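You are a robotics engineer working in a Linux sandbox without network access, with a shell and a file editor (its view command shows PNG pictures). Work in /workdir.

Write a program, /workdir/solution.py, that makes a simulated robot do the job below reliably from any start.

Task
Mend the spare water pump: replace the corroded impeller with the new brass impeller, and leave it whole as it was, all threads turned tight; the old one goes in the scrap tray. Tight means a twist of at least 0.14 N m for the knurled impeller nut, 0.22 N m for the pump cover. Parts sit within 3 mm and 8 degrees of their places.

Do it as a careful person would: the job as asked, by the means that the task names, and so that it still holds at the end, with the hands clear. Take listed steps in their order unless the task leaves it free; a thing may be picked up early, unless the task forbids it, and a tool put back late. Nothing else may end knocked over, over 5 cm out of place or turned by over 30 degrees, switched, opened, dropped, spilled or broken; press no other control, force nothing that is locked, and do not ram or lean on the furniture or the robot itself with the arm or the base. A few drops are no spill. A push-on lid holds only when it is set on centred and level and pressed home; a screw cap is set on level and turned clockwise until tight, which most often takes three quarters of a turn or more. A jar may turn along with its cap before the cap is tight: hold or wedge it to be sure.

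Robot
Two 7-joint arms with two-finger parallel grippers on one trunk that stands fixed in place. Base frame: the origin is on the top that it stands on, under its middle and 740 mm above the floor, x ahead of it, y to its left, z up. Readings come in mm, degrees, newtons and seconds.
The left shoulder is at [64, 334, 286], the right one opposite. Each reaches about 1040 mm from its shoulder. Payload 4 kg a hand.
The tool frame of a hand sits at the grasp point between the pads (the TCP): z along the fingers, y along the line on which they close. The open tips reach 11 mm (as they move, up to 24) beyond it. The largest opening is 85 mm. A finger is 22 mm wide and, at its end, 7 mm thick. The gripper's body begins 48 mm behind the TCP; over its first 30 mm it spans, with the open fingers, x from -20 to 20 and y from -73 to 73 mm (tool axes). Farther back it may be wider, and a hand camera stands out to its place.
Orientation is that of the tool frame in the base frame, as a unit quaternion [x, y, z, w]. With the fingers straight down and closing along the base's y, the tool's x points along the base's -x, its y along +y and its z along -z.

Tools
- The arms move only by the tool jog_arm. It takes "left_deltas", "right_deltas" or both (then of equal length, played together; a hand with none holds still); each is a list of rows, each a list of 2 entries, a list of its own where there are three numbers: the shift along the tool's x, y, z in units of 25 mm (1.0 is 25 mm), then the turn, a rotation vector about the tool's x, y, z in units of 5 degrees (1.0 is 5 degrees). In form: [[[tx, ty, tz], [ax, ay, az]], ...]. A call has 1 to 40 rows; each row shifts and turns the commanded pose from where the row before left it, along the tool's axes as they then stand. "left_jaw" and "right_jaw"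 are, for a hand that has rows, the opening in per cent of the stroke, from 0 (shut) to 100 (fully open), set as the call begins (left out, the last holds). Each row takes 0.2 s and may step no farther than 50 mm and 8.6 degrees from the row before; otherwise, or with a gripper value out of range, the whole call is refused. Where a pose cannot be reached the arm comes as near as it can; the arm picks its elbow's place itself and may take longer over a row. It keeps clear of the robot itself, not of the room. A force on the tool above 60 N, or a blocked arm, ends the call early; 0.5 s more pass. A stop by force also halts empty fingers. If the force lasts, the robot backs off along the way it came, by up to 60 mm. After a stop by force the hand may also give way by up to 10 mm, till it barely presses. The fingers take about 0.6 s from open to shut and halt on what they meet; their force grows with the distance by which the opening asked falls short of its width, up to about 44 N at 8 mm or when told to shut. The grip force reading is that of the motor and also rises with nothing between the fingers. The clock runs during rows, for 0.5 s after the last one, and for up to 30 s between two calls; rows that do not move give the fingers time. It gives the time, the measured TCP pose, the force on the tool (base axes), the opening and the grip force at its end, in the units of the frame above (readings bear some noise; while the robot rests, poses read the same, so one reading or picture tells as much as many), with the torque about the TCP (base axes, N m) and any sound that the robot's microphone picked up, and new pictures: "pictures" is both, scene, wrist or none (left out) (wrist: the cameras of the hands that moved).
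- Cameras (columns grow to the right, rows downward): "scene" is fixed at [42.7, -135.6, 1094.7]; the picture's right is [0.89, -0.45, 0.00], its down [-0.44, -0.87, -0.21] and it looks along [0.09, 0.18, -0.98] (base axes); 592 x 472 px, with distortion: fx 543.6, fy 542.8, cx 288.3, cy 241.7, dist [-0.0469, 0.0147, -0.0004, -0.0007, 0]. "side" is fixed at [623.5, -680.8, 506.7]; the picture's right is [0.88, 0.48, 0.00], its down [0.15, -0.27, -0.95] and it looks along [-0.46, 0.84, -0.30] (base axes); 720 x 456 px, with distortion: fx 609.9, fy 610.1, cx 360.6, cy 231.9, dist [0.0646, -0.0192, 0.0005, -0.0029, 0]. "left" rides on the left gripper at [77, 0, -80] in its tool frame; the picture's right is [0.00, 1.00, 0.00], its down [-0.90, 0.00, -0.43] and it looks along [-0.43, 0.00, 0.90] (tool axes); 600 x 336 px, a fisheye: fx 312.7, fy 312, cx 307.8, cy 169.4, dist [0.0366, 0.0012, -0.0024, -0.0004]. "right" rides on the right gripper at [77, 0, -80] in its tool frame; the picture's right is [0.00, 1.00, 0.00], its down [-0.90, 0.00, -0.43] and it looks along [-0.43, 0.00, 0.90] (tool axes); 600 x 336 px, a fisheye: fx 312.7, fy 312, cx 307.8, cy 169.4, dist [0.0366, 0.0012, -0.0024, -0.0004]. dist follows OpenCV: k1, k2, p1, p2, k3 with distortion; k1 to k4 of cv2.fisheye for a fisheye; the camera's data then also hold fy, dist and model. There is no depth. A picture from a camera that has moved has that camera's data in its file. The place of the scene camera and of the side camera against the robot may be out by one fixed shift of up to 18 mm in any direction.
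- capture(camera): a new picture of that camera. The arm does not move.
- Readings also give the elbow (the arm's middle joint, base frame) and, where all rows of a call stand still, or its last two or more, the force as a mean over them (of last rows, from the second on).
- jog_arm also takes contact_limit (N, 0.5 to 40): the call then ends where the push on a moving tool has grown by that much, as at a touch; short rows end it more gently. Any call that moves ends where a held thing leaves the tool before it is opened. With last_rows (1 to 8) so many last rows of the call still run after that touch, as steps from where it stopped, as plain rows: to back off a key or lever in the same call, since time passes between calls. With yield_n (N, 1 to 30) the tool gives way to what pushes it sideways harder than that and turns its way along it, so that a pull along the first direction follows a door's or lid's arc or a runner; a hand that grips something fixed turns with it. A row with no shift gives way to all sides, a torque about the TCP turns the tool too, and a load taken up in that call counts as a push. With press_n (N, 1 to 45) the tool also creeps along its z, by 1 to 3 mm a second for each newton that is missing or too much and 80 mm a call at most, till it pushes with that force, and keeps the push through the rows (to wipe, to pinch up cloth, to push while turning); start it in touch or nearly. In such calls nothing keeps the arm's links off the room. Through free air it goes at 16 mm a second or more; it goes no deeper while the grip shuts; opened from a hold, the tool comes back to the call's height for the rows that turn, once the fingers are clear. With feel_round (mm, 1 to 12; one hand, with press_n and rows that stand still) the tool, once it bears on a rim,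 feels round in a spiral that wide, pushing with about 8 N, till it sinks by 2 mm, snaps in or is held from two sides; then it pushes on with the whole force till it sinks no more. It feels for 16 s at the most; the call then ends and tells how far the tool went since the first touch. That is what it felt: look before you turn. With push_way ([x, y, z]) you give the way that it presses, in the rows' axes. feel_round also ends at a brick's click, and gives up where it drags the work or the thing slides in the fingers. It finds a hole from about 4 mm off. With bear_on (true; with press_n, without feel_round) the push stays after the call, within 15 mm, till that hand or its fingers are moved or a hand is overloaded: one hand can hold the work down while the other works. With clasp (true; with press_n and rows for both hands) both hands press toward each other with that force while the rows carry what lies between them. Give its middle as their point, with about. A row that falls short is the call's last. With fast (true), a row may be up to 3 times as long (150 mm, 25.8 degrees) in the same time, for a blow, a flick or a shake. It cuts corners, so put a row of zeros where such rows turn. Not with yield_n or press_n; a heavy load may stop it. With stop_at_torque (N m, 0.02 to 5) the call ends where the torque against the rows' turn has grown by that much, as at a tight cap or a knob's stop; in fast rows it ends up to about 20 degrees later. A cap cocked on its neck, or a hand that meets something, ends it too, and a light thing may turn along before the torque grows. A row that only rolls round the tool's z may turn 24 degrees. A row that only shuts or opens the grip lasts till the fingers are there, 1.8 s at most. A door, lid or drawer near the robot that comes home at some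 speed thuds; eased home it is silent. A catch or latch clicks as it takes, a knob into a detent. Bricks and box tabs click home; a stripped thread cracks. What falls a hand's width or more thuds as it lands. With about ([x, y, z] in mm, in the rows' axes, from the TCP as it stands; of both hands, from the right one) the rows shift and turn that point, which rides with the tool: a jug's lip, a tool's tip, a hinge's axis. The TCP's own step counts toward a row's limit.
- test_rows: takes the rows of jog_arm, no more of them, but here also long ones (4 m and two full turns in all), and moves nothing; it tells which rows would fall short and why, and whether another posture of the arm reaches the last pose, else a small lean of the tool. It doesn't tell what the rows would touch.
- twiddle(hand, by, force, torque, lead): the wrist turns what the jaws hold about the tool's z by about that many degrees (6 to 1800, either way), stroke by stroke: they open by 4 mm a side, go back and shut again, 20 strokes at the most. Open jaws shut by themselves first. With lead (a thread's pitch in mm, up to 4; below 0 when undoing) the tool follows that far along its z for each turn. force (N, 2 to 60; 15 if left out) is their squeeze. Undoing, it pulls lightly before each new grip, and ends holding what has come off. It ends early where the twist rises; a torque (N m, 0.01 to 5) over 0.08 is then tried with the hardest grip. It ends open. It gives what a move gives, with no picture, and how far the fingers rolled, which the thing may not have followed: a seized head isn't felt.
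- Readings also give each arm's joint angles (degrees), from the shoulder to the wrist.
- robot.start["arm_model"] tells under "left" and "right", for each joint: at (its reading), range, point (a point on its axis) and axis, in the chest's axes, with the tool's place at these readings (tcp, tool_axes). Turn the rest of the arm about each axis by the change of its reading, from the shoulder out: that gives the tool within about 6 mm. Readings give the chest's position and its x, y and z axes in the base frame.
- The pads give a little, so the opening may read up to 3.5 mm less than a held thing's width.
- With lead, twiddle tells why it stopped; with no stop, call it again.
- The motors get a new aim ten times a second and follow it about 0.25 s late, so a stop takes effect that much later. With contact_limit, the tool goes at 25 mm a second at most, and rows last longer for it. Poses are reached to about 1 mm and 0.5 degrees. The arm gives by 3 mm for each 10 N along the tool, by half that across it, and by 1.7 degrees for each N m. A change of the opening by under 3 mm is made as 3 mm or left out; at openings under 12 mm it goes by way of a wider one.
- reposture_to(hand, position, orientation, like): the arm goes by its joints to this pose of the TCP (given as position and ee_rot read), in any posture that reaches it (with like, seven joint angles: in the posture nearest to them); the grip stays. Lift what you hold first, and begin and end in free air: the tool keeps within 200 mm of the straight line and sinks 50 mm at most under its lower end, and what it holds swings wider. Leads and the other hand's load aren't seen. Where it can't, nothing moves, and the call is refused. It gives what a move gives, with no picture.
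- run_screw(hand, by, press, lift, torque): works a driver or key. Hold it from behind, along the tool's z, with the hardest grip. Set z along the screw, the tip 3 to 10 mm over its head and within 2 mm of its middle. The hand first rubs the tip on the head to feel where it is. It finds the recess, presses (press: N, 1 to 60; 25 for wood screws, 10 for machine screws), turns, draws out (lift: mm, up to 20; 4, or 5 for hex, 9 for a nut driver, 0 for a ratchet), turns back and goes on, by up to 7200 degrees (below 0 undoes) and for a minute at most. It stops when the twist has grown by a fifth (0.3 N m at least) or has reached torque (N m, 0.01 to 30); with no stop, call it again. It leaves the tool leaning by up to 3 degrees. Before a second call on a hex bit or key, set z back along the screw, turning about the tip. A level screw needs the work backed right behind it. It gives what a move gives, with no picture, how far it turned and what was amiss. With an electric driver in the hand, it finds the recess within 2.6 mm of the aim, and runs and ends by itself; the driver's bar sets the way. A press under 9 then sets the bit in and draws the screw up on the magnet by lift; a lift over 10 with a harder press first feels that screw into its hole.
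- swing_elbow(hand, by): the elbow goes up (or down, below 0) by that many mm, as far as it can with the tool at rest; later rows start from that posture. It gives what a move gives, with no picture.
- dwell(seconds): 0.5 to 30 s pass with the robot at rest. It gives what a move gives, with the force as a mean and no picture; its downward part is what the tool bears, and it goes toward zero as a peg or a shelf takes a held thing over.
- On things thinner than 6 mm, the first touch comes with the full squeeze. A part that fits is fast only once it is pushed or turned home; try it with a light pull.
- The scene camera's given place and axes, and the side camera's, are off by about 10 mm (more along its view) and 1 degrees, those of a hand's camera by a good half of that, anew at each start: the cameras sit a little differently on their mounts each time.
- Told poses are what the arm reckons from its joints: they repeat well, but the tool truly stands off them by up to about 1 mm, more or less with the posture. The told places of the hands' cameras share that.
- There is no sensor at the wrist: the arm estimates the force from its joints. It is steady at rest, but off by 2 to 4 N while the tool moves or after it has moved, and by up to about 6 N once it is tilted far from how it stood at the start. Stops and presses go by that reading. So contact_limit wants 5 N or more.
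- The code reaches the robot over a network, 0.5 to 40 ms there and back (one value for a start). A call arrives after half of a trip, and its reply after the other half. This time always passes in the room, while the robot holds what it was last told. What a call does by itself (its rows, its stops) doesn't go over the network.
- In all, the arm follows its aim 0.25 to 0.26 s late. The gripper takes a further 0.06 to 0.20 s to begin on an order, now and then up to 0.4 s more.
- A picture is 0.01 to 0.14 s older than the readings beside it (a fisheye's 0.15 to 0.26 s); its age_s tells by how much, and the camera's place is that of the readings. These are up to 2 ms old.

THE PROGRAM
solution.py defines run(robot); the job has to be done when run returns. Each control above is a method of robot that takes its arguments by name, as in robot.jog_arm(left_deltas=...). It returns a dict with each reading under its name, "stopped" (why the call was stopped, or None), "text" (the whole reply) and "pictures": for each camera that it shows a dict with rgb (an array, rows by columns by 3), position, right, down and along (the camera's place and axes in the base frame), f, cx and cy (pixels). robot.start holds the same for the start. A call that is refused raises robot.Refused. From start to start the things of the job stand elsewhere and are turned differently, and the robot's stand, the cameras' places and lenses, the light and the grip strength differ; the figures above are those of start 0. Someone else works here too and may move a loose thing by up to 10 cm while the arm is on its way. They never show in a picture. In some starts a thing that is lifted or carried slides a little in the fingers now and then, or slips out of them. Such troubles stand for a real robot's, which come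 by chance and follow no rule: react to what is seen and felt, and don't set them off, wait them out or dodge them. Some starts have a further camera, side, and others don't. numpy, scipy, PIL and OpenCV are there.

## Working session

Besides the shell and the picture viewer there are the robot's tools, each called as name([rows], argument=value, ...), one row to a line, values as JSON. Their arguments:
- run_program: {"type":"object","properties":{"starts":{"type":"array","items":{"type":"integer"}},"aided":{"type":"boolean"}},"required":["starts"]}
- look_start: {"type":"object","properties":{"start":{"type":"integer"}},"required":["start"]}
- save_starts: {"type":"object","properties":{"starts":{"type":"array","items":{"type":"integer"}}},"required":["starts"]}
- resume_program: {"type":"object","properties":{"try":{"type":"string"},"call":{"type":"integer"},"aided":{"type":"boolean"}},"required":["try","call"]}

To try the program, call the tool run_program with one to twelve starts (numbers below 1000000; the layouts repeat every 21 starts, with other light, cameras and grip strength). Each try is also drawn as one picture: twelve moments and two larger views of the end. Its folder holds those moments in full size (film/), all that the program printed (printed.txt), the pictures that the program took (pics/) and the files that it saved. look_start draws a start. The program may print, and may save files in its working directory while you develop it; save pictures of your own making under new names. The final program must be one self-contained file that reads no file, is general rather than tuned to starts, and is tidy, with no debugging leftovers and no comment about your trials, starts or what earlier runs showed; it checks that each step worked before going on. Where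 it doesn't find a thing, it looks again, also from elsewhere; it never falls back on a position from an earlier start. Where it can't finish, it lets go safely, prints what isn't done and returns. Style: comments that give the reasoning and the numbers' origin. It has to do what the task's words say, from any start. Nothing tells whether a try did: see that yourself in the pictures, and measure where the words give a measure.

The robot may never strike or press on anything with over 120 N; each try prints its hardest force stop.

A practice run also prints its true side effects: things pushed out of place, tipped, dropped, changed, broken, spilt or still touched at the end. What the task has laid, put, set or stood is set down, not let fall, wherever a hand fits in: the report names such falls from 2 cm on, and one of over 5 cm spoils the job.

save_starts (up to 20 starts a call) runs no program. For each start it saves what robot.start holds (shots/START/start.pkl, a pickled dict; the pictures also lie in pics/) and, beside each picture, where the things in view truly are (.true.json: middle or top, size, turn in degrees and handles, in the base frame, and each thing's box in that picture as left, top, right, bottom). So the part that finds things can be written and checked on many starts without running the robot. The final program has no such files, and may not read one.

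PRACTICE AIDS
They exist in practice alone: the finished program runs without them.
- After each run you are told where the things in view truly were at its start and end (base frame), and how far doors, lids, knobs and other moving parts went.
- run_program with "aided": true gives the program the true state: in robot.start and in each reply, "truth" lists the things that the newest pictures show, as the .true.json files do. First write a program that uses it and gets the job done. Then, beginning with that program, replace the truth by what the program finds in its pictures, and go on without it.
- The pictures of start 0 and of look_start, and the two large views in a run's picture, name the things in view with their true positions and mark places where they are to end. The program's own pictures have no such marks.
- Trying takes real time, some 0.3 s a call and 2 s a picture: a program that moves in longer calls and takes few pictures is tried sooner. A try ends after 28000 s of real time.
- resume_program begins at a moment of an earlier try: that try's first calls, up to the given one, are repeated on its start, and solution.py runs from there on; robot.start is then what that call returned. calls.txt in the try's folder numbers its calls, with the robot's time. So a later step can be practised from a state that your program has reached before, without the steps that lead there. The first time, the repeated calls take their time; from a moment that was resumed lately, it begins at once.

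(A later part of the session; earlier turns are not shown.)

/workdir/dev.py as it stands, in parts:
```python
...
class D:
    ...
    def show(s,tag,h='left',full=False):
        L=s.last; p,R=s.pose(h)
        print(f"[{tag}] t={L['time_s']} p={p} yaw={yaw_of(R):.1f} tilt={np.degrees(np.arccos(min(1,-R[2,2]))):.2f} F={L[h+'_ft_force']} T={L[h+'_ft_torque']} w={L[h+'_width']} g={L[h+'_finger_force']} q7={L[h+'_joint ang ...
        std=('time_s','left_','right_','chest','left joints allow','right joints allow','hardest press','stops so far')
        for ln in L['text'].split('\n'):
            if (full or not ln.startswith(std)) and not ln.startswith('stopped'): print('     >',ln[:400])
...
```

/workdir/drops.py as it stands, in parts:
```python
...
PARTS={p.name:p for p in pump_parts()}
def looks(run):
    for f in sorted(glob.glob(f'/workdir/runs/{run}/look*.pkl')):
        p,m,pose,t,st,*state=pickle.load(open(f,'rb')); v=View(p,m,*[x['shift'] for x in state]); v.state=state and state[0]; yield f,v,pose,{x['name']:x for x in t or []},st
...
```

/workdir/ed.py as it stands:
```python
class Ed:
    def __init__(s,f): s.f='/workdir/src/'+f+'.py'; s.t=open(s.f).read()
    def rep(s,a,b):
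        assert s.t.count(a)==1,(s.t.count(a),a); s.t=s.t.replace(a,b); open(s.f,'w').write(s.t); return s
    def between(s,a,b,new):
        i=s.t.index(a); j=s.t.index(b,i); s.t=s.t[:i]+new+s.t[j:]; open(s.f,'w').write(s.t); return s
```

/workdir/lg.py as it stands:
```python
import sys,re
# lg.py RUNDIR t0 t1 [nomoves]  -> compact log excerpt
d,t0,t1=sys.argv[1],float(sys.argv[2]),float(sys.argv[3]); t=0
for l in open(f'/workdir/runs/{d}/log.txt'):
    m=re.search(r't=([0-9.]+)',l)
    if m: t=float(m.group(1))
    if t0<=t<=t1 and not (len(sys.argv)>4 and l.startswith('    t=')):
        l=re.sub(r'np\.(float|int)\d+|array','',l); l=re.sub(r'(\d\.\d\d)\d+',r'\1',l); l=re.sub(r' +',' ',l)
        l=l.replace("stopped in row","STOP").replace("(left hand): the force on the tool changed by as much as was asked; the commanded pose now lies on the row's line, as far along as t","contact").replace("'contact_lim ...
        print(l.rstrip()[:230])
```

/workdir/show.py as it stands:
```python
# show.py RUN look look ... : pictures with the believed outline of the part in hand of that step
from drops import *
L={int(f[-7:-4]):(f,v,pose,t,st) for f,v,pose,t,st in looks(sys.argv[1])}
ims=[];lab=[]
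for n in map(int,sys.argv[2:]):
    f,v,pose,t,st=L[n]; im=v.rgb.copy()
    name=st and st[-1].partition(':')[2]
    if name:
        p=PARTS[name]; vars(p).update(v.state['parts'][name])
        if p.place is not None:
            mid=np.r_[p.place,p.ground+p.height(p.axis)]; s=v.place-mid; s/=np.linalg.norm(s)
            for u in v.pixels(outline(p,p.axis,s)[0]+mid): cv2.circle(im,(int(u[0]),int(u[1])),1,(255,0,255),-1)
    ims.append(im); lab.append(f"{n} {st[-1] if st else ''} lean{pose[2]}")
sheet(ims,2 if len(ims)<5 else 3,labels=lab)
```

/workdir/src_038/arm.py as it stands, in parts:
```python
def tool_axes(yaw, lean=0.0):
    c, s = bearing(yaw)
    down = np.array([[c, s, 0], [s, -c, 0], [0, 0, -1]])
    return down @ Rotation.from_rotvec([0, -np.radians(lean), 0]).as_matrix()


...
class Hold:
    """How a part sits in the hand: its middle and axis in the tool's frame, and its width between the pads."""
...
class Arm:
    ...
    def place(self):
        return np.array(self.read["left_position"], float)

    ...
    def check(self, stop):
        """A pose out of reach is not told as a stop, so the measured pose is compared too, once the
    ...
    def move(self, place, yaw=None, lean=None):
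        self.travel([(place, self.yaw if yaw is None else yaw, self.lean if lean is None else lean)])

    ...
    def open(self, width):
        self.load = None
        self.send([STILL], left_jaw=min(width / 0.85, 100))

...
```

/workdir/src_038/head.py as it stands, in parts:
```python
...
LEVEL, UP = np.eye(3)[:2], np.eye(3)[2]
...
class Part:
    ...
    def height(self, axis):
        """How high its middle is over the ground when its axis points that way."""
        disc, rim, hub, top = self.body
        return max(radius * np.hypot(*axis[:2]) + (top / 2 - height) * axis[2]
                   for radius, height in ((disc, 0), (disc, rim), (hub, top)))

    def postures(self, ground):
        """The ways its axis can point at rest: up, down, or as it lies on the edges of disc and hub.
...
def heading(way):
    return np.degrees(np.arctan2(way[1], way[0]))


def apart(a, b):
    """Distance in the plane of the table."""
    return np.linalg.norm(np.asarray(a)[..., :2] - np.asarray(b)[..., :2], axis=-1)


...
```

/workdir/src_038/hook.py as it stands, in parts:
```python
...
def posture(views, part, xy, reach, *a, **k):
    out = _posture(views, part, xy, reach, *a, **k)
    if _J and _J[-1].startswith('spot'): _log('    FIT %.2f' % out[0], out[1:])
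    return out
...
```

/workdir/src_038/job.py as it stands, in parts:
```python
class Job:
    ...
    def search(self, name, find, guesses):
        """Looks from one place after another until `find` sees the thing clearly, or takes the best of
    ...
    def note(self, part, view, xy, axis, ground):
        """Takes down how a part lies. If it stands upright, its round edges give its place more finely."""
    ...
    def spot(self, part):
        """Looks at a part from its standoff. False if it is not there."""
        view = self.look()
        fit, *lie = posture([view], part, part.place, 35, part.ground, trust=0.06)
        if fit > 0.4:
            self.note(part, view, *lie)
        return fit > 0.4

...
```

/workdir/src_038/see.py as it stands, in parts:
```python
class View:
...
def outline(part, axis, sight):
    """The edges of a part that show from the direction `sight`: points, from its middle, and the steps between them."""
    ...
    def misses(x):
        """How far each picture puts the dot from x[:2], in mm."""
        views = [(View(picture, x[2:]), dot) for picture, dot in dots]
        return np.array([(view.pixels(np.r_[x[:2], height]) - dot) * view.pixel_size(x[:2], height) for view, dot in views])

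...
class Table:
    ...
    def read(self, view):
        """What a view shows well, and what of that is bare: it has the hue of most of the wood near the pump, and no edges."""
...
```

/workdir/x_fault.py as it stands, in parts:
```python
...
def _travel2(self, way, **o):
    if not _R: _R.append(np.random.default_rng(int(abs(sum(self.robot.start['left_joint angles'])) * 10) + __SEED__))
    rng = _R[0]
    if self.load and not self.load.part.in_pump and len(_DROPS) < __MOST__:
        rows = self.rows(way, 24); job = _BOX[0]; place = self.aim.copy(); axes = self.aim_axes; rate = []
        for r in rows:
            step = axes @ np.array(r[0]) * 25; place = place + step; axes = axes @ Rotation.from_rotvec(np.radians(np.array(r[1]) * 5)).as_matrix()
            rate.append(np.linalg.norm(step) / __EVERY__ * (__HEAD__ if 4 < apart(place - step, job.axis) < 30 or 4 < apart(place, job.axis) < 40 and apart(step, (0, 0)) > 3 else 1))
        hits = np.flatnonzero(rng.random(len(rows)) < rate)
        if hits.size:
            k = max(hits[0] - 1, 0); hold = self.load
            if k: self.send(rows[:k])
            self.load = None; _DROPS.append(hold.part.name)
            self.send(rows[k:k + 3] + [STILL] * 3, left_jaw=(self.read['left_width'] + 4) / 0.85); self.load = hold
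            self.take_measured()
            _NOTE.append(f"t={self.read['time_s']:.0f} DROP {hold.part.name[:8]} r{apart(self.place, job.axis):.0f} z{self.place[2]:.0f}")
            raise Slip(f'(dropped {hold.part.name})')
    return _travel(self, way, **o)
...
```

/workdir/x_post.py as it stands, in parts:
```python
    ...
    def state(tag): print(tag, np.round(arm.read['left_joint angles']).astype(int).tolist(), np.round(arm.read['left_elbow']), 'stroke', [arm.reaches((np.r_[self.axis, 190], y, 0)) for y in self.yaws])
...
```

View /workdir/v/m.png

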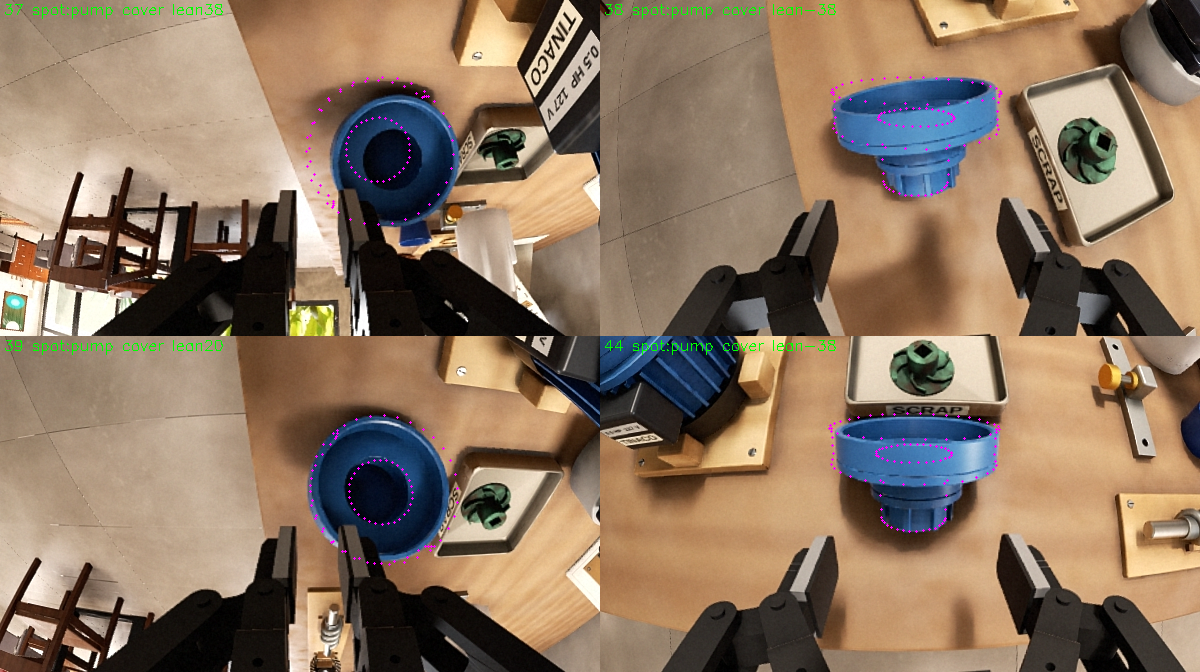

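```bash
cd /workdir; python3 - <<'E'
from ed import Ed
e=Ed('see')
e.rep("""        hidden[:0 if from_top else 32 * len(part.under)] = False  # the underside is hollow
""","""        hollow = slice(0 if from_top else 32 * len(part.under))  # what is in the underside shows through its mouth
        hidden[hollow] = ((radius > disc) & (height > 0.3)).any(axis=1)[hollow]
""")
e.rep("def posture(views, part, xy, reach, ground, trust=0.0):","def posture(views, part, xy, reach, ground, trust=0.0, axes=None):")
e.rep("grid, axes, fits = np.dstack(np.meshgrid(steps, steps)), part.postures(ground), []","grid, axes, fits = np.dstack(np.meshgrid(steps, steps)), axes or part.postures(ground), []")
e=Ed('job')
e.rep("""        if part.on_side:
            part.yaw = heading(axis)
""","""        if part.on_side:
            axes = [Rotation.from_rotvec(np.radians(turn) * UP).apply(axis) for turn in range(-9, 10, 3)]
            _, part.place, part.axis, _ = posture([view], part, xy, 5, ground, axes=axes)
            part.yaw = heading(part.axis)
""")
e.rep("abs(turn) < 8 + 8 * part.on_side","abs(turn) < 8 + 12 * part.on_side")
e.rep("part.place, part.ground, part.yaw = (arm.place + arm.axes @ hold.middle)[:2], ground, arm.yaw - self.twist","part.place, part.ground, part.yaw, part.fell = xy, ground, arm.yaw - self.twist, False")
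e.rep("""                if not arm.load:
                    self.misses.append(arm.pose)
""","""                if arm.load:
                    part.fell = True
                else:
                    self.misses.append(arm.pose)
""")
e.rep("if not (part.in_pump or self.arm.load) and apart(part.place, self.tray) < 35:","if not (part.in_pump or part.fell or self.arm.load) and apart(part.place, self.tray) < 35:")
e=Ed('head')
e.rep("""    loose: bool = False   # off its thread
""","""    loose: bool = False   # off its thread
    fell: bool = False    # it was not set down where it lies
""")
e=Ed('arm')
e.rep('''        """The hand's pose when the part rests on that ground, with its middle over xy."""
        axes = tool_axes(yaw, lean)
        return np.r_[xy, ground + self.part.height(axes @ self.axis)] - axes @ self.middle, yaw, lean
''','''        """The hand's pose when the part touches that ground, so that if let go it comes to rest over xy."""
        part, axes = self.part, tool_axes(yaw, lean)
        axis = axes @ self.axis
        if axis[2] > 0.5:  # it will tip onto its foot, about the edge that touches
            xy = xy + axis[:2] * (part.top / 2 + part.radius * np.hypot(*axis[:2]) / (1 + axis[2]))
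        return np.r_[xy, ground + part.height(axis)] - axes @ self.middle, yaw, lean
''')
e.between('''            if "row's line" not in stop:
''','''    def slide_to''','''            short = along @ (self.aim - self.place)
            if "row's line" in stop:
                self.aim -= short * along
                if along @ (self.place - before) < 1.5:
                    return True
            elif short > 3.5 and not stop and "out of reach" not in self.read["text"]:  # touched too late for a stop
                self.move(self.aim - short * along)
                return True
            else:
                self.check(stop)
                return False

''')
E
python3 - <<'E'
import re,glob,numpy as np
# how far short do free slides end?
v=[]
for f in glob.glob('/workdir/runs/038_*/log.txt'):
    for l in open(f):
        if "contact_limit" in l and 'stopped' not in l:
            d=np.array(re.search(r'd=\[(.*?)\]',l).group(1).split(),float); v.append((np.linalg.norm(d),f[18:26],l[:150]))
v.sort(reverse=True); print(len(v))
for x in v[:14]: print(x)
E
```

```text
230
(np.float64(6.655073252789934), 'start205', "    t=474.1 n=7 {'contact_limit': 10} p=[  20.7 -200.4  184.6] d=[ 0.8 -0.3  6.6] yaw=-15 lean=0 F=[-1.2, 2.3, 11.1] Tz=0.03 w=20.3 g=33.3 J=[89, 36, ")
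(np.float64(2.5553864678361276), 'start201', "    t=653.3 n=19 {'contact_limit': 7} p=[ 242.8 -319.2   69.6] d=[ 1.3 -0.   2.2] yaw=-98 lean=-38 F=[3.1, 2.1, 0.9] Tz=-0.1 w=17.5 g=0.1 J=[53, 51, -")
(np.float64(2.2045407685048604), 'start205', "    t=365.8 n=5 {'contact_limit': 7} p=[ 250.7 -281.    42.3] d=[-0.1  0.1 -2.2] yaw=-150 lean=0 F=[0.7, 1.6, 1.4] Tz=0.19 w=20.3 g=32.4  \n")
(np.float64(1.8439088914585775), 'start205', "    t=357.2 n=2 {'contact_limit': 7} p=[  20.3 -200.1  198.7] d=[ 0.4 -0.  -1.8] yaw=75 lean=0 F=[-1.0, 2.4, -2.1] Tz=0.06 w=20.3 g=33.1  \n")
(np.float64(1.8000000000000003), 'start209', "    t=347.5 n=4 {'contact_limit': 7} p=[  21.7 -200.1  190.9] d=[ 0.8  0.2 -1.6] yaw=75 lean=0 F=[1.1, 0.6, -0.7] Tz=0.36 w=20.4 g=41.7  \n")
(np.float64(1.7492855684535902), 'start202', "    t=119.3 n=12 {'contact_limit': 7} p=[ 149.3 -128.3  187.4] d=[-0.5  0.5 -1.6] yaw=-188 lean=0 F=[1.4, 0.7, 3.4] Tz=-0.06 w=69.2 g=0.0 J=[39, 60, -")
(np.float64(1.7378147196982767), 'start203', "    t=541.1 n=15 {'contact_limit': 7} p=[   8.6 -170.7   34.6] d=[ 0.9  0.5 -1.4] yaw=-135 lean=0 F=[1.0, 1.9, -0.4] Tz=0.15 w=56.0 g=0.2 J=[67, 58, -")
(np.float64(1.6186414056238645), 'start209', "    t=355.4 n=5 {'contact_limit': 7} p=[ 282.  -280.7   43. ] d=[-0.6 -0.1 -1.5] yaw=30 lean=0 F=[1.4, 0.2, 1.1] Tz=0.15 w=20.4 g=41.5  \n")
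(np.float64(1.61245154965971), 'start207', "    t=89.8 n=12 {'contact_limit': 7} p=[  20.  -199.7  187.4] d=[ 0.2 -0.  -1.6] yaw=-15 lean=0 F=[1.5, -0.3, 0.7] Tz=0.08 w=69.2 g=0.0 J=[71, 43, -43")
(np.float64(1.5652475842498528), 'start207', "    t=355.0 n=5 {'contact_limit': 7} p=[190.  -69.3  43. ] d=[ 0.2  0.4 -1.5] yaw=-15 lean=0 F=[0.8, 0.5, 0.4] Tz=0.0 w=20.5 g=29.8  \n")
(np.float64(1.5524174696260022), 'start210', "    t=119.4 n=12 {'contact_limit': 7} p=[ 149.  -128.2  187.6] d=[-0.3  0.6 -1.4] yaw=-188 lean=0 F=[-0.7, 1.3, -1.2] Tz=-0.02 w=69.3 g=0.0 J=[39, 55,")
(np.float64(1.47648230602334), 'start209', "    t=348.5 n=2 {'contact_limit': 7} p=[  22.  -199.9  199.6] d=[ 1.1  0.4 -0.9] yaw=75 lean=0 F=[0.6, -0.5, -1.2] Tz=0.19 w=20.4 g=42.1  \n")
(np.float64(1.4317821063276353), 'start205', "    t=356.3 n=4 {'contact_limit': 7} p=[  20.4 -199.5  191.3] d=[ 0.5  0.6 -1.2] yaw=75 lean=0 F=[0.5, 1.6, -0.2] Tz=0.04 w=20.3 g=33.0  \n")
(np.float64(1.4), 'start211', "    t=180.8 n=8 {'contact_limit': 7} p=[ 148.8 -130.1  174.8] d=[-0.6 -0.4 -1.2] yaw=-90 lean=0 F=[-0.6, -1.9, 1.9] Tz=0.17 w=56.0 g=0.1 J=[73, 29, -9")
```

```bash
cd /workdir
python3 - <<'E'
import sys; sys.path.insert(0,'/workdir')
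from drops import *
exec(open('/workdir/src/arm.py').read()+open('/workdir/src/job.py').read())
L={int(f[-7:-4]):(f,v,pose,t,st) for f,v,pose,t,st in looks('038_start201')}
class F(Job):
    def __init__(s): s.nut=None
    def look(s): return s.v
for n in (37,38,39,40,41,44):
    f,v,pose,t,st=L[n]; p=PARTS['pump cover']; vars(p).update(v.state['parts']['pump cover']); J=F(); J.v=v
    print(n,J.spot(p),p.place.round(),round(p.yaw),t['pump cover']['centre'])
E
sed 's/__SEED__/2/; s/__MOST__/3/; s/__EVERY__/1700/; s/__HEAD__/2/' x_fault.py > /tmp/x.py && ./build.sh dev /tmp/x.py
```

```text
37 True [264.  18.] 66 [261.0, 18.0, 33.0]
38 True [260.  18.] 81 [261.0, 18.0, 32.0]
39 True [262.  16.] 72 [261.0, 18.0, 32.0]
40 True [262.  16.] 81 [261.0, 18.0, 32.0]
41 True [264.  18.] 66 [261.0, 18.0, 32.0]
44 True [235.  53.] 3 [236.0, 50.0, 33.0]
1492 solution.py
```

run_program(starts=[212,213,214,215,216,217,218,219,220,221,222,223], aided=true)

```text
start 212: the program ran to its end; ended at 855 s after 751 calls; force stops 0; side effects: none; picture: runs/039_start212/film.png
truly, at the start (base frame, mm): new brass impeller middle [244.0, -289.0, 12.0], turned -33.0 degrees; pump cover middle [20.0, -200.0, 169.0], turned 0.0 degrees; scrap tray top [210.0, -180.0, 4.0], turned -90.0 degrees; leaflet middle [334.0, 123.0, 133.0], turned -18.0 degrees; yoke middle [386.0, -195.0, 19.0], turned 0.0 degrees; small enamel cup middle [490.0, -230.0, 17.0], turned 0.0 degrees; feed auger middle [465.0, -324.0, 24.0], turned 0.0 degrees; grinding ring middle [608.0, -327.0, 37.0], turned 0.0 degrees; scrap tray middle [210.0, -180.0, 11.0], turned 0.0 degrees
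truly, at the end (base frame, mm): new brass impeller middle [20.0, -200.0, 140.0], turned -90.0 degrees; pump cover middle [20.0, -200.0, 169.0], turned -45.0 degrees; corroded impeller middle [210.0, -182.0, 16.0], turned 0.0 degrees; scrap tray top [210.0, -180.0, 4.0], turned -90.0 degrees; scrap tray middle [210.0, -180.0, 11.0], turned 0.0 degrees
the fingers missed the brass impeller: looking for it
The impeller nut is tight: 0.54 N m.
The pump cover is tight: 1.47 N m.
The pump is mended.
t=855 | {'reach': 112, 'look': 35}

start 213: the program ran to its end; ended at 1122 s after 1060 calls; force stops 0; side effects: none; picture: runs/039_start213/film.png
truly, at the start (base frame, mm): new brass impeller middle [168.0, -278.0, 12.0], turned 5.0 degrees; pump cover middle [20.0, -200.0, 169.0], turned 0.0 degrees; scrap tray top [210.0, -180.0, 4.0], turned -90.0 degrees; leaflet middle [370.0, 91.0, 133.0], turned 9.0 degrees; feed auger middle [465.0, -324.0, 24.0], turned 0.0 degrees
truly, at the end (base frame, mm): new brass impeller middle [20.0, -200.0, 140.0], turned 91.0 degrees; pump cover middle [20.0, -200.0, 169.0], turned 135.0 degrees; corroded impeller middle [211.0, -178.0, 16.0], turned 1.0 degrees; scrap tray top [213.0, -180.0, 4.0], turned -90.0 degrees; scrap tray middle [213.0, -180.0, 11.0], turned 0.0 degrees
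(dropped brass impeller): looking for it
(dropped brass impeller): looking for it
the fingers missed the brass impeller: looking for it
The impeller nut is tight: 0.49 N m.
(dropped pump cover): looking for it
The pump cover is tight: 0.91 N m.
The pump is mended.
t=1122 | {'reach': 265, 'look': 56} | t=440 thud | t=440 DROP brass im r44 z222 | t=476 DROP brass im r137 z126 | t=861 thud | t=861 DROP pump cov r96 z236

start 214: the program ran to its end; ended at 1716 s after 1716 calls; force stops 0; side effects: none; picture: runs/039_start214/film.png
truly, at the start (base frame, mm): new brass impeller middle [205.0, -289.0, 12.0], turned -4.0 degrees; pump cover middle [20.0, -200.0, 169.0], turned 0.0 degrees; scrap tray top [210.0, -180.0, 4.0], turned -90.0 degrees; leaflet middle [294.0, 67.0, 133.0], turned 18.0 degrees; yoke middle [386.0, -195.0, 19.0], turned 0.0 degrees; small enamel cup middle [490.0, -230.0, 17.0], turned 0.0 degrees; feed auger middle [465.0, -324.0, 24.0], turned 0.0 degrees
truly, at the end (base frame, mm): new brass impeller middle [20.0, -200.0, 140.0], turned 0.0 degrees; pump cover middle [20.0, -200.0, 169.0], turned -45.0 degrees; corroded impeller middle [209.0, -181.0, 16.0], turned 0.0 degrees; scrap tray top [210.0, -180.0, 4.0], turned -90.0 degrees; scrap tray middle [210.0, -180.0, 11.0], turned 0.0 degrees
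(dropped corroded impeller): looking for it
(dropped brass impeller): looking for it
(dropped brass impeller): looking for it
the arm did not get where it was sent (out of reach): trying another way
The impeller nut is tight: 0.37 N m.
The pump cover is tight: 1.10 N m.
The pump is mended.
t=1716 | {'reach': 723, 'look': 114} | t=398 DROP corroded r48 z222 | t=455 thud | t=455 DROP brass im r1 z222 | t=537 WRONG find_part:bras | t=561 FALSE spot:brass impel | t=634 WRONG find_part:bras | t=666 FALSE spot:brass impel | t=744 WRONG find_part:bras | t=828 WRONG find_part:bras | t=858 FALSE spot:brass impel | t=939 WRONG find_part:bras | t=968 FALSE spot:brass impel | t=1032 WRONG find_part:bras | t=1056 FALSE spot:brass impel

start 215: the program ran to its end; ended at 433 s after 343 calls; force stops 0; side effects: wp worn is still touched; picture: runs/039_start215/film.png
truly, at the start (base frame, mm): new brass impeller middle [287.0, -67.0, 12.0], turned 85.0 degrees; pump cover middle [150.0, -130.0, 169.0], turned 90.0 degrees; scrap tray top [130.0, 60.0, 4.0], turned 0.0 degrees; fridge right door middle [263.0, -811.0, 537.0], turned to 0.0 degrees (shut 0.0, open 110.0)
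truly, at the end (base frame, mm): new brass impeller middle [287.0, -67.0, 12.0], turned 85.0 degrees; diffuser ring middle [272.0, 31.0, 15.0], turned 90.0 degrees; knurled impeller nut middle [280.0, -169.0, 7.0], turned 83.0 degrees; pump cover middle [253.0, -279.0, 29.0], turned 172.0 degrees; corroded impeller middle [144.0, -113.0, 153.0], turned 178.0 degrees; scrap tray top [130.0, 60.0, 4.0], turned 0.0 degrees; scrap tray middle [130.0, 60.0, 11.0], turned 90.0 degrees; leaflet middle [-213.0, -16.0, 133.0], turned 84.0 degrees; yoke middle [145.0, 236.0, 19.0], turned 90.0 degrees
truly, parts that move: fridge right door turns from 0 (shut) to 110 (open) degrees: 0 at the start, 0 to 0 on the way, 0 at the end
(dropped pump cover): looking for it
(dropped impeller nut): looking for it
(dropped corroded impeller): looking for it
Stopped: the corroded impeller is stuck on the pump. Not done: put the corroded impeller in the scrap tray; fit the brass impeller; screw the nut tight; put the diffuser ring back; screw the cover tight; see that the corroded impeller is still in the tray; lift the hand clear.
t=433 | {'reach': 87, 'look': 28} | t=164 thud | t=164 DROP pump cov r193 z122 | t=316 DROP impeller r45 z212 | t=407 DROP corroded r70 z222

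start 216: the program ran to its end; ended at 2480 s after 3931 calls; force stops 0; side effects: none; picture: runs/039_start216/film.png
truly, at the start (base frame, mm): new brass impeller middle [185.0, -283.0, 12.0], turned -2.0 degrees; pump cover middle [20.0, -200.0, 169.0], turned 0.0 degrees; scrap tray top [210.0, -180.0, 4.0], turned -90.0 degrees; leaflet middle [322.0, 116.0, 133.0], turned -8.0 degrees
truly, at the end (base frame, mm): new brass impeller middle [135.0, -161.0, 25.0], turned -46.0 degrees; diffuser ring middle [-149.0, -271.0, 15.0], turned 0.0 degrees; knurled impeller nut middle [188.0, -65.0, 7.0], turned 9.0 degrees; pump cover middle [-142.0, -151.0, 29.0], turned -136.0 degrees; corroded impeller middle [211.0, -176.0, 16.0], turned 111.0 degrees; scrap tray top [211.0, -175.0, 4.0], turned -90.0 degrees; scrap tray middle [211.0, -175.0, 11.0], turned 0.0 degrees; yoke middle [386.0, -195.0, 19.0], turned 0.0 degrees
the corroded impeller slipped from the fingers: looking for it
the fingers missed the corroded impeller: looking for it
the fingers missed the corroded impeller: looking for it
the fingers missed the corroded impeller: looking for it
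(dropped brass impeller): looking for it
the fingers missed the brass impeller: looking for it
the fingers missed the brass impeller: looking for it
Stopped: the brass impeller is nowhere to be seen. Not done: fit the brass impeller; screw the nut tight; put the diffuser ring back; screw the cover tight; see that the corroded impeller is still in the tray; lift the hand clear.
t=2480 | {'reach': 2756, 'look': 239} | t=43 FALSE sight_pump | t=81 FALSE sight_pump | t=458 thud | t=556 WRONG spot:corroded  | t=565 WRONG spot:corroded  | t=680 WRONG spot:corroded  | t=700 WRONG spot:corroded  | t=819 WRONG spot:corroded  | t=839 WRONG spot:corroded  | t=994 thud | t=994 DROP brass im r107 z222 | t=1161 WRONG find_part:bras | t=1185 WRONG spot:brass imp | t=1200 WRONG spot:brass imp

start 217: the program ran to its end; ended at 1183 s after 844 calls; force stops 0; side effects: none; picture: runs/039_start217/film.png
truly, at the start (base frame, mm): new brass impeller middle [238.0, 94.0, 12.0], turned 66.0 degrees; pump cover middle [150.0, -130.0, 169.0], turned 90.0 degrees; scrap tray top [130.0, 60.0, 4.0], turned 0.0 degrees; feed auger middle [274.0, 315.0, 24.0], turned 90.0 degrees; scrap tray middle [130.0, 60.0, 11.0], turned 90.0 degrees; yoke middle [145.0, 236.0, 19.0], turned 90.0 degrees
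truly, at the end (base frame, mm): new brass impeller middle [150.0, -130.0, 140.0], turned -178.0 degrees; pump cover middle [150.0, -130.0, 169.0], turned 177.0 degrees; corroded impeller middle [131.0, 61.0, 16.0], turned 147.0 degrees; scrap tray top [129.0, 64.0, 4.0], turned 2.0 degrees; scrap tray middle [129.0, 64.0, 11.0], turned 92.0 degrees; leaflet middle [-177.0, 48.0, 133.0], turned 94.0 degrees
(dropped diffuser ring): looking for it
(dropped corroded impeller): looking for it
(dropped brass impeller): looking for it
the fingers missed the brass impeller: looking for it
the fingers missed the brass impeller: looking for it
the fingers missed the brass impeller: looking for it
The impeller nut is tight: 0.49 N m.
the fingers missed the pump cover: looking for it
The pump cover is tight: 1.10 N m.
The pump is mended.
t=1183 | {'reach': 183, 'look': 68} | t=191 thud | t=191 DROP diffuser r163 z183 | t=390 DROP corroded r190 z90 | t=463 DROP brass im r66 z222 | t=536 WRONG find_part:bras | t=552 WRONG spot:brass imp | t=569 WRONG spot:brass imp | t=588 FALSE spot:brass impel | t=626 WRONG find_part:bras | t=640 WRONG spot:brass imp | t=656 WRONG spot:brass imp | t=701 WRONG find_part:bras | t=718 WRONG spot:brass imp | t=736 WRONG spot:brass imp

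start 218: the program ran to its end; ended at 851 s after 630 calls; force stops 0; side effects: wp worn was dropped, not set down; picture: runs/039_start218/film.png
truly, at the start (base frame, mm): new brass impeller middle [249.0, -111.0, 12.0], turned 66.0 degrees; pump cover middle [150.0, -130.0, 169.0], turned 90.0 degrees; scrap tray top [130.0, 60.0, 4.0], turned 0.0 degrees
truly, at the end (base frame, mm): new brass impeller middle [249.0, -111.0, 12.0], turned 66.0 degrees; diffuser ring middle [271.0, -9.0, 15.0], turned 90.0 degrees; knurled impeller nut middle [280.0, -178.0, 7.0], turned -165.0 degrees; pump cover middle [260.0, -278.0, 29.0], turned 178.0 degrees; corroded impeller middle [97.0, -26.0, 16.0], turned -116.0 degrees; scrap tray top [130.0, 61.0, 4.0], turned 0.0 degrees; scrap tray middle [130.0, 61.0, 11.0], turned 90.0 degrees; leaflet middle [-173.0, 37.0, 133.0], turned 86.0 degrees; yoke middle [145.0, 236.0, 19.0], turned 90.0 degrees
the impeller nut slipped from the fingers: looking for it
(dropped corroded impeller): looking for it
the corroded impeller slipped from the fingers: looking for it
Stopped: the corroded impeller is nowhere to be seen. Not done: put the corroded impeller in the scrap tray; fit the brass impeller; screw the nut tight; put the diffuser ring back; screw the cover tight; see that the corroded impeller is still in the tray; lift the hand clear.
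t=851 | {'reach': 244, 'look': 63} | t=398 thud | t=398 DROP corroded r141 z222 | t=674 WRONG find_part:corr | t=725 FALSE spot:corroded im

start 219: the program ran to its end; ended at 214 s after 246 calls; force stops 0; side effects: wp cover on the floor; picture: runs/039_start219/film.png
truly, at the start (base frame, mm): new brass impeller middle [165.0, -346.0, 12.0], turned 19.0 degrees; pump cover middle [20.0, -200.0, 169.0], turned 0.0 degrees; scrap tray top [210.0, -180.0, 4.0], turned -90.0 degrees; leaflet middle [314.0, 72.0, 133.0], turned -9.0 degrees; feed auger middle [465.0, -324.0, 24.0], turned 0.0 degrees
truly, at the end (base frame, mm): new brass impeller middle [165.0, -346.0, 12.0], turned 19.0 degrees; diffuser ring middle [20.0, -200.0, 155.0], turned 0.0 degrees; knurled impeller nut middle [20.0, -200.0, 159.0], turned 0.0 degrees; pump cover middle [40.0, -275.0, -711.0], turned -29.0 degrees; scrap tray top [210.0, -180.0, 4.0], turned -90.0 degrees; scrap tray middle [210.0, -180.0, 11.0], turned 0.0 degrees; leaflet middle [314.0, 72.0, 133.0], turned -9.0 degrees; yoke middle [386.0, -195.0, 19.0], turned 0.0 degrees
(dropped pump cover): looking for it
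Stopped: the pump cover is nowhere to be seen. Not done: unscrew the cover; lift out the diffuser ring; unscrew the nut; find the shaft; put the corroded impeller in the scrap tray; fit the brass impeller; screw the nut tight; put the diffuser ring back; screw the cover tight; see that the corroded impeller is still in the tray; lift the hand clear.
t=214 | {'reach': 97, 'look': 26} | t=144 thud, thud | t=144 DROP pump cov r93 z235

start 220: the program ran to its end; ended at 1201 s after 805 calls; force stops 0; side effects: wp cover on the floor; picture: runs/039_start220/film.png
truly, at the start (base frame, mm): new brass impeller middle [238.0, 23.0, 12.0], turned 123.0 degrees; pump cover middle [150.0, -130.0, 169.0], turned 90.0 degrees; scrap tray top [130.0, 60.0, 4.0], turned 0.0 degrees
truly, at the end (base frame, mm): new brass impeller middle [150.0, -130.0, 140.0], turned 1.0 degrees; diffuser ring middle [149.0, -129.0, 155.0], turned 90.0 degrees; knurled impeller nut middle [150.0, -130.0, 159.0], turned 59.0 degrees; pump cover middle [146.0, -252.0, -711.0], turned -49.0 degrees; corroded impeller middle [139.0, 57.0, 20.0], turned -136.0 degrees; scrap tray top [130.0, 62.0, 4.0], turned 0.0 degrees; scrap tray middle [130.0, 62.0, 11.0], turned 90.0 degrees; leaflet middle [-195.0, 61.0, 133.0], turned 96.0 degrees; yoke middle [145.0, 236.0, 19.0], turned 90.0 degrees
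(dropped corroded impeller): looking for it
The impeller nut is tight: 0.29 N m.
(dropped pump cover): looking for it
(dropped pump cover): looking for it
the fingers caught something else than the pump cover: looking for it
Stopped: the pump cover is nowhere to be seen. Not done: screw the cover tight; see that the corroded impeller is still in the tray; lift the hand clear.
t=1201 | {'reach': 200, 'look': 91} | t=348 thud | t=348 DROP corroded r143 z221 | t=632 DROP pump cov r194 z173 | t=669 thud, thud, thud | t=669 DROP pump cov r0 z236 | t=774 WRONG find_part:pump | t=900 WRONG find_part:pump | t=1000 WRONG find_part:pump | t=1104 WRONG find_part:pump

start 221: the program ran to its end; ended at 1454 s after 1678 calls; force stops 0; side effects: wp diffuser on the floor; picture: runs/039_start221/film.png
truly, at the start (base frame, mm): new brass impeller middle [224.0, 84.0, 12.0], turned 94.0 degrees; pump cover middle [150.0, -130.0, 169.0], turned 90.0 degrees; scrap tray top [130.0, 60.0, 4.0], turned 0.0 degrees
truly, at the end (base frame, mm): new brass impeller middle [150.0, -130.0, 140.0], turned 0.0 degrees; diffuser ring middle [753.0, 859.0, -715.0], turned 180.0 degrees; knurled impeller nut middle [150.0, -130.0, 159.0], turned 59.0 degrees; pump cover middle [271.0, -268.0, 29.0], turned -180.0 degrees; corroded impeller middle [132.0, 58.0, 16.0], turned 135.0 degrees; scrap tray top [130.0, 60.0, 4.0], turned 0.0 degrees; scrap tray middle [130.0, 60.0, 11.0], turned 90.0 degrees; leaflet middle [-188.0, -20.0, 133.0], turned 91.0 degrees; yoke middle [145.0, 236.0, 19.0], turned 90.0 degrees
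The impeller nut is tight: 0.31 N m.
(dropped diffuser ring): looking for it
the fingers caught something else than the diffuser ring: looking for it
the fingers caught something else than the diffuser ring: looking for it
the fingers caught something else than the diffuser ring: looking for it
Stopped: the diffuser ring is nowhere to be seen. Not done: put the diffuser ring back; screw the cover tight; see that the corroded impeller is still in the tray; lift the hand clear.
t=1454 | {'reach': 1014, 'look': 109} | t=373 WRONG spot:brass imp | t=598 thud, thud | t=598 DROP diffuser r0 z221 | t=599 thud | t=713 WRONG find_part:diff | t=844 WRONG find_part:diff | t=968 WRONG find_part:diff | t=1102 WRONG find_part:diff | t=1232 WRONG find_part:diff | t=1338 WRONG find_part:diff

start 222: the program ran to its end; ended at 714 s after 522 calls; force stops 0; side effects: none; picture: runs/039_start222/film.png
truly, at the start (base frame, mm): new brass impeller middle [266.0, -10.0, 12.0], turned 86.0 degrees; pump cover middle [150.0, -130.0, 169.0], turned 90.0 degrees; scrap tray top [130.0, 60.0, 4.0], turned 0.0 degrees
truly, at the end (base frame, mm): new brass impeller middle [150.0, -130.0, 140.0], turned 1.0 degrees; pump cover middle [150.0, -130.0, 169.0], turned 179.0 degrees; corroded impeller middle [138.0, 58.0, 16.0], turned 135.0 degrees; scrap tray top [130.0, 60.0, 4.0], turned 0.0 degrees; scrap tray middle [130.0, 60.0, 11.0], turned 90.0 degrees; leaflet middle [-201.0, 12.0, 133.0], turned 88.0 degrees
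The impeller nut is tight: 0.41 N m.
The pump cover is tight: 1.06 N m.
The pump is mended.
t=714 | {'reach': 94, 'look': 36} | t=398 FALSE spot:impeller nu

start 223: the program ran to its end; ended at 673 s after 511 calls; force stops 0; side effects: none; picture: runs/039_start223/film.png
truly, at the start (base frame, mm): new brass impeller middle [232.0, 53.0, 12.0], turned 76.0 degrees; pump cover middle [150.0, -130.0, 169.0], turned 90.0 degrees; scrap tray top [130.0, 60.0, 4.0], turned 0.0 degrees
truly, at the end (base frame, mm): new brass impeller middle [150.0, -130.0, 140.0], turned 0.0 degrees; pump cover middle [150.0, -130.0, 169.0], turned 180.0 degrees; corroded impeller middle [138.0, 55.0, 16.0], turned 135.0 degrees; scrap tray top [130.0, 60.0, 4.0], turned 0.0 degrees; scrap tray middle [130.0, 60.0, 11.0], turned 90.0 degrees
The impeller nut is tight: 0.43 N m.
The pump cover is tight: 0.87 N m.
The pump is mended.
t=673 | {'reach': 92, 'look': 34}
```

```bash
cd /workdir
python3 lg.py 039_start215 400 440 | cut -c1-200 | head -50; echo; python3 lg.py 039_start218 395 860 x | cut -c1-200 | grep -v LOOK | head -70
```

```text
 t=400.5 n=7 {cl: 7} p=[ 150.8 -129.9 164.1] d=[ 0.6 -0.1 0.6] yaw=-67 F=[0.5, 0.1, -2.2] Tz=0.04 w=34.8 g=0.1 J=[76, 30, -4, 94, 2, 56, -13] E=651.1
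 t=401.6 n=1 {jaw: 0} p=[ 150.7 -129.8 163.9] d=[0.5 0. 0.4] yaw=-67 F=[0.4, 0.2, -2.3] Tz=0.03 w=22.0 g=39.8
 t=404.1 n=10 {cl: 7} p=[ 150.3 -129.8 211. ] d=[0.1 0. 1.5] yaw=-67 F=[-0.8, 0.7, -2.6] Tz=-0.06 w=22.0 g=39.5 J=[76, 27, -4, 90, 2, 63, -13] E=661.8
 ROUTE [138.1 57.7] slant 0 (0, 22.3, 4, (([138.1, 57.7, 90.5]), (-22.46), 0)) tests {'ok': 1}
 t=405.5 n=3 p=[ 150.2 -129.9 222.2] d=[-0. -0.1 12.7] yaw=-67 F=[-0.8, -0.6, -1.3] Tz=0.08 w=22.0 g=40.0
 t=407.2 n=6 {jaw: 30.58} p=[146. -59.8 222.1] d=[-4.2 70. 12.6] yaw=-67 F=[-1.4, -1.5, -0.9] Tz=0.09 w=26.5 g=0.1
 !! scrap Slip('(dropped corroded impeller)')
 t=408.3 n=1 {jaw: 47.64} p=[145.9 -59.8 222.1] d=[-0.1 0. 0. ] yaw=-23 F=[-1.4, -1.6, -1.0] Tz=0.09 w=40.5 g=0.1
 t=409.4 n=2 p=[ 150.1 -129.8 220.8] d=[-0.1 0. -0.7] yaw=-22 F=[-0.1, 2.0, -0.7] Tz=0.13 w=40.5 g=0.1
> recover:corroded impeller t=409
 t=410.1 n=1 p=[ 150.4 -129.5 240.6] d=[0.2 0.3 0.6] yaw=-22 F=[-0.7, 0.1, 0.0] Tz=0.07 w=40.5 g=0.1
 t=411.4 n=1 {jaw: 100.0} p=[ 150.2 -129.8 240.3] d=[-0. 0. 0.3] yaw=-22 F=[-0.9, 0.1, -0.1] Tz=0.1 w=85.2 g=0.1
 t=412.6 n=3 p=[ 149.9 -129.5 240.6] d=[-0.3 0.3 0.6] yaw=-75 F=[1.0, -0.2, 0.8] Tz=0.02 w=85.2 g=0.1
 t=413.4 n=1 p=[ 150. -129.4 240.2] d=[-0.2 0.4 0.2] yaw=-75 F=[0.7, -0.2, 0.8] Tz=0.01 w=85.2 g=0.0
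 LOOK 27
 PART None [145.9 -59.8] g0.0 tilt 0 yaw 23 True true (([ 146., -113., 152.]), -172.0, 90) cpu 0.1
> scrap:corroded impeller t=413
>> find_tray t=413
 t=415.9 n=6 p=[137.7 57.5 329.8] d=[-0.4 -0.2 -0.2] yaw=-45 F=[-1.5, -1.2, -1.4] Tz=-0.14 w=85.2 g=0.1
 t=417.4 n=1 p=[137.8 57.5 329.8] d=[-0.3 -0.2 -0.2] yaw=-45 F=[-1.4, -1.2, -1.3] Tz=-0.14 w=85.2 g=0.0
 LOOK 28
 t=420.9 n=6 p=[ 149.8 -130.5 241.1] d=[-0.4 -0.7 1.1] yaw=-75 F=[-0.1, 0.5, -2.4] Tz=-0.05 w=85.2 g=0.0
 TRAY [131.1 58.9] [130.0, 60.0, 11.0]
>> take_out:corroded impeller t=421
 t=422.2 n=1 {jaw: 42.70} p=[ 149.7 -129.5 240.4] d=[-0.5 0.3 0.4] yaw=-75 F=[-0.9, 0.8, -3.1] Tz=0.07 w=36.5 g=0.2
 t=422.9 n=1 p=[ 150. -129.5 240.2] d=[-0.2 0.3 0.2] yaw=-67 F=[-0.3, -0.2, -0.5] Tz=0.08 w=36.5 g=0.1
 t=423.6 n=1 p=[ 149.9 -129.5 240.1] d=[-0.3 0.3 0.1] yaw=-67 F=[-0.5, -0.2, -0.5] Tz=0.08 w=36.5 g=0.1
 t=424.6 n=2 p=[ 150.2 -129.8 189.2] d=[-0. 0. 1.2] yaw=-67 F=[-0.1, 0.9, 3.2] Tz=0.11 w=36.8 g=1.0
 t=425.8 n=7 {cl: 7} p=[ 151.3 -130.1 185.6] d=[ 1.1 -0.3 22.1] yaw=-67 F=[0.6, 0.4, -1.1] Tz=-0.05 w=36.5 g=0.0 J=[72, 29, -9, 92, 5, 59, -16] E=655.1 STOP 4 contacth
 t=427.1 n=6 {cl: 7} p=[ 151.4 -129.2 182.4] d=[ 1.2 0.6 18.9] yaw=-67 F=[1.7, -0.6, -0.1] Tz=-0.1 w=36.8 g=1.1 STOP 4 contacth
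 t=428.6 n=5 {cl: 7} p=[ 151.9 -129.5 163.6] d=[1.7 0.3 0.1] yaw=-67 F=[3.1, 0.7, -0.5] Tz=-0.03 w=37.2 g=1.7
 t=429.7 n=1 {jaw: 0} p=[ 156.2 -129.1 163. ] d=[ 6. 0.7 -0.5] yaw=-67 F=[10.8, 0.5, 0.1] Tz=-0.12 w=25.2 g=39.6
 t=430.7 n=10 {cl: 7} p=[ 156.2 -129.1 163. ] d=[ 6. 0.7 -46.5] yaw=-67 F=[2.2, -0.6, -1.6] Tz=-0.09 w=25.2 g=39.9 J=[72, 30, -9, 95, 6, 55, -16] E=649.8 STOP 2 contacth
 !! take_out Trouble('the corroded impeller is stuck on the pump')
 !! scrap Trouble('the corroded impeller is stuck on the pump')
> let_go:corroded impeller t=431
 t=431.8 n=41 {cl: 7} p=[ 156.3 -129.1 163. ] d=[ 0.1 0. 163. ] yaw=-67 F=[1.6, -1.1, -1.7] Tz=-0.07 w=24.8 g=40.1 J=[72, 30, -9, 95, 6, 55, -16] E=649.8 STOP 3 contacth
 t=432.7 n=1 {jaw: 42.70} p=[ 154.8 -129.6 162.7] d=[-1.4 -0.5 -0.3] yaw=-67 F=[-2.6, -2.7, -2.3] Tz=-0.03 w=36.5 g=0.1

 !! scrap Slip('(dropped corroded impeller)')
> recover:corroded impeller t=400
>> find_part:corroded impeller t=402
 PART None [116. -39.2] g0 tilt 180 yaw 21 False true (([117., -39., 12.]), -125.0, 180) cpu 7.3
 PART None [116. -39.2] g0 tilt 180 yaw 21 False true (([117., -39., 12.]), -125.0, 180) cpu 7.3
> scrap:corroded impeller t=421
>> find_tray t=421
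 TRAY [137.3 59.6] [130.0, 61.0, 11.0]
>> pick:corroded impeller t=427
 ROUTE [116. -39.2] slant 142 None tests
 ROUTE [116. -39.2] slant 160 (160, 52, 4, (([107.8, -18.5, 82.1]), (111.47), 20)) tests {'ok': 1}
>>> spot:corroded impeller t=432
 FIT 0.76 (([116. , -35.6]), ([ 0., 0., -1.]), 0)
 PART True [116. -35.6] g0 tilt 180 yaw 21 False true (([117., -39., 12.]), -125.0, 180) cpu 0.2
 ROUTE [137.3 59.6] slant 160 (160, 52, 4, (([181.6, 77. , 78.9]), (-158.52), -38)) tests {'joint': 5, 'body': 1, 'ok': 1}
 !! scrap Slip('the corroded impeller slipped from the fingers')
> recover:corroded impeller t=448
>> find_part:corroded impeller t=450
>>> search_head:corroded impeller t=539
 = search_head [(0.37, ([ 136.9, -131.9]), ([-0.2, 0.1, 1. ]), 156)]
 PART None [ 97.3 -26. ] g0 tilt 128 yaw -3 False true (([ 97., -26., 16.]), -116.0, 129) cpu 41.0
 PART None [ 97.3 -26. ] g0 tilt 128 yaw -3 False true (([ 97., -26., 16.]), -116.0, 129) cpu 41.0
> scrap:corroded impeller t=552
>> find_tray t=552
 TRAY [137.2 59.2] [130.0, 61.0, 11.0]
>> pick:corroded impeller t=574
 ROUTE [ 97.3 -26. ] slant -90 None tests
 ROUTE [ 97.3 -26. ] slant -108 None tests
 ROUTE [ 97.3 -26. ] slant -128 None tests
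 ROUTE [ 97.3 -26. ] slant -148 None tests
 ROUTE [ 97.3 -26. ] slant -166 None tests
 ROUTE [ 97.3 -26. ] slant 180 None tests
 ROUTE [ 97.3 -26. ] slant 160 None tests {'joint': 12, 'body': 10}
 ROUTE [ 97.3 -26. ] slant 142 None tests {'joint': 11}
 ROUTE [ 97.3 -26. ] slant -66 None tests
 ROUTE [ 97.3 -26. ] slant -170 None tests
 ROUTE [ 97.3 -26. ] slant -118 None tests
>>> find_part:corroded impeller t=574
>>>> search_head:corroded impeller t=663
 = search_head [(0.31, ([ 155.8, -145.1]), ([ 0.2, -0.2, 1. ]), 140), (0.30, ([ 136.9, -127.2]), ([-0.2, 0.1, -1. ]), 128), (0.39, ([ 134.2, -128.2]), ([-0.2, -0.1, 1. ]), 152)]
 PART None [105.1 -40.6] g0 tilt 128 yaw -28 False true (([ 97., -26., 16.]), -116.0, 129) WRONG cpu 38.8
 ROUTE [105.1 -40.6] slant -90 None tests
 ROUTE [105.1 -40.6] slant -108 None tests
 ROUTE [105.1 -40.6] slant -128 None tests
 ROUTE [105.1 -40.6] slant -148 None tests {'joint': 1, 'body': 10}
 ROUTE [105.1 -40.6] slant -166 None tests {'joint': 8, 'body': 14}
 ROUTE [105.1 -40.6] slant -138 None tests
 ROUTE [105.1 -40.6] slant -158 (-158, 52, 4, (([ 98.6, -19.3, 77.9]), (107.05), 20)) tests {'ok': 1}
>>> spot:corroded impeller t=701
 FIT 0.41 (([ 95.7, -26.4]), ([ 0.8, 0. , -0.6]), 0)
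 FIT 0.57 (([ 96.9, -25.2]), ([ 0.8, -0.1, -0.6]), 0)
 PART True [ 96.9 -25.2] g0 tilt 128 yaw -6 False true (([ 97., -26., 16.]), -116.0, 129) cpu 0.1
 ROUTE [ 96.9 -25.2] slant -90 None tests
 ROUTE [ 96.9 -25.2] slant -108 None tests
 ROUTE [ 96.9 -25.2] slant -128 None tests
 ROUTE [ 96.9 -25.2] slant -148 None tests {'joint': 2, 'body': 20}
 ROUTE [ 96.9 -25.2] slant -166 None tests {'joint': 3, 'body': 19}
 ROUTE [ 96.9 -25.2] slant -180 (-138, 52, 4, (([ 96.9, -25.2, 81.9]), (-231.0), 0)) tests {'ok': 1, 'body': 1}
>>> spot:corroded impeller t=724
 FIT 0.20 (([92.1, -9.9]), ([ 0.7, -0.3, -0.6]), 0)
 PART False [ 96.9 -25.2] g0 tilt 128 yaw -6 False true (([ 97., -26., 16.]), -116.0, 129) cpu 0.1
>>> find_part:corroded impeller t=730
>>>> search_head:corroded impeller t=840
 = search_head [(0.34, ([ 154.4, -145.9]), ([ 0.2, -0.2, 1. ]), 140), (0.33, ([ 131. , -131.9]), ([ 0.5, -0.7, -0.5]), 156)]
 !! find_part Trouble('the corroded impeller is nowhere to be seen')
 !! pick Trouble('the corroded impeller is nowhere to be seen')
 !! scrap Trouble('the corroded impeller is nowhere to be seen')
> let_go t=851
```

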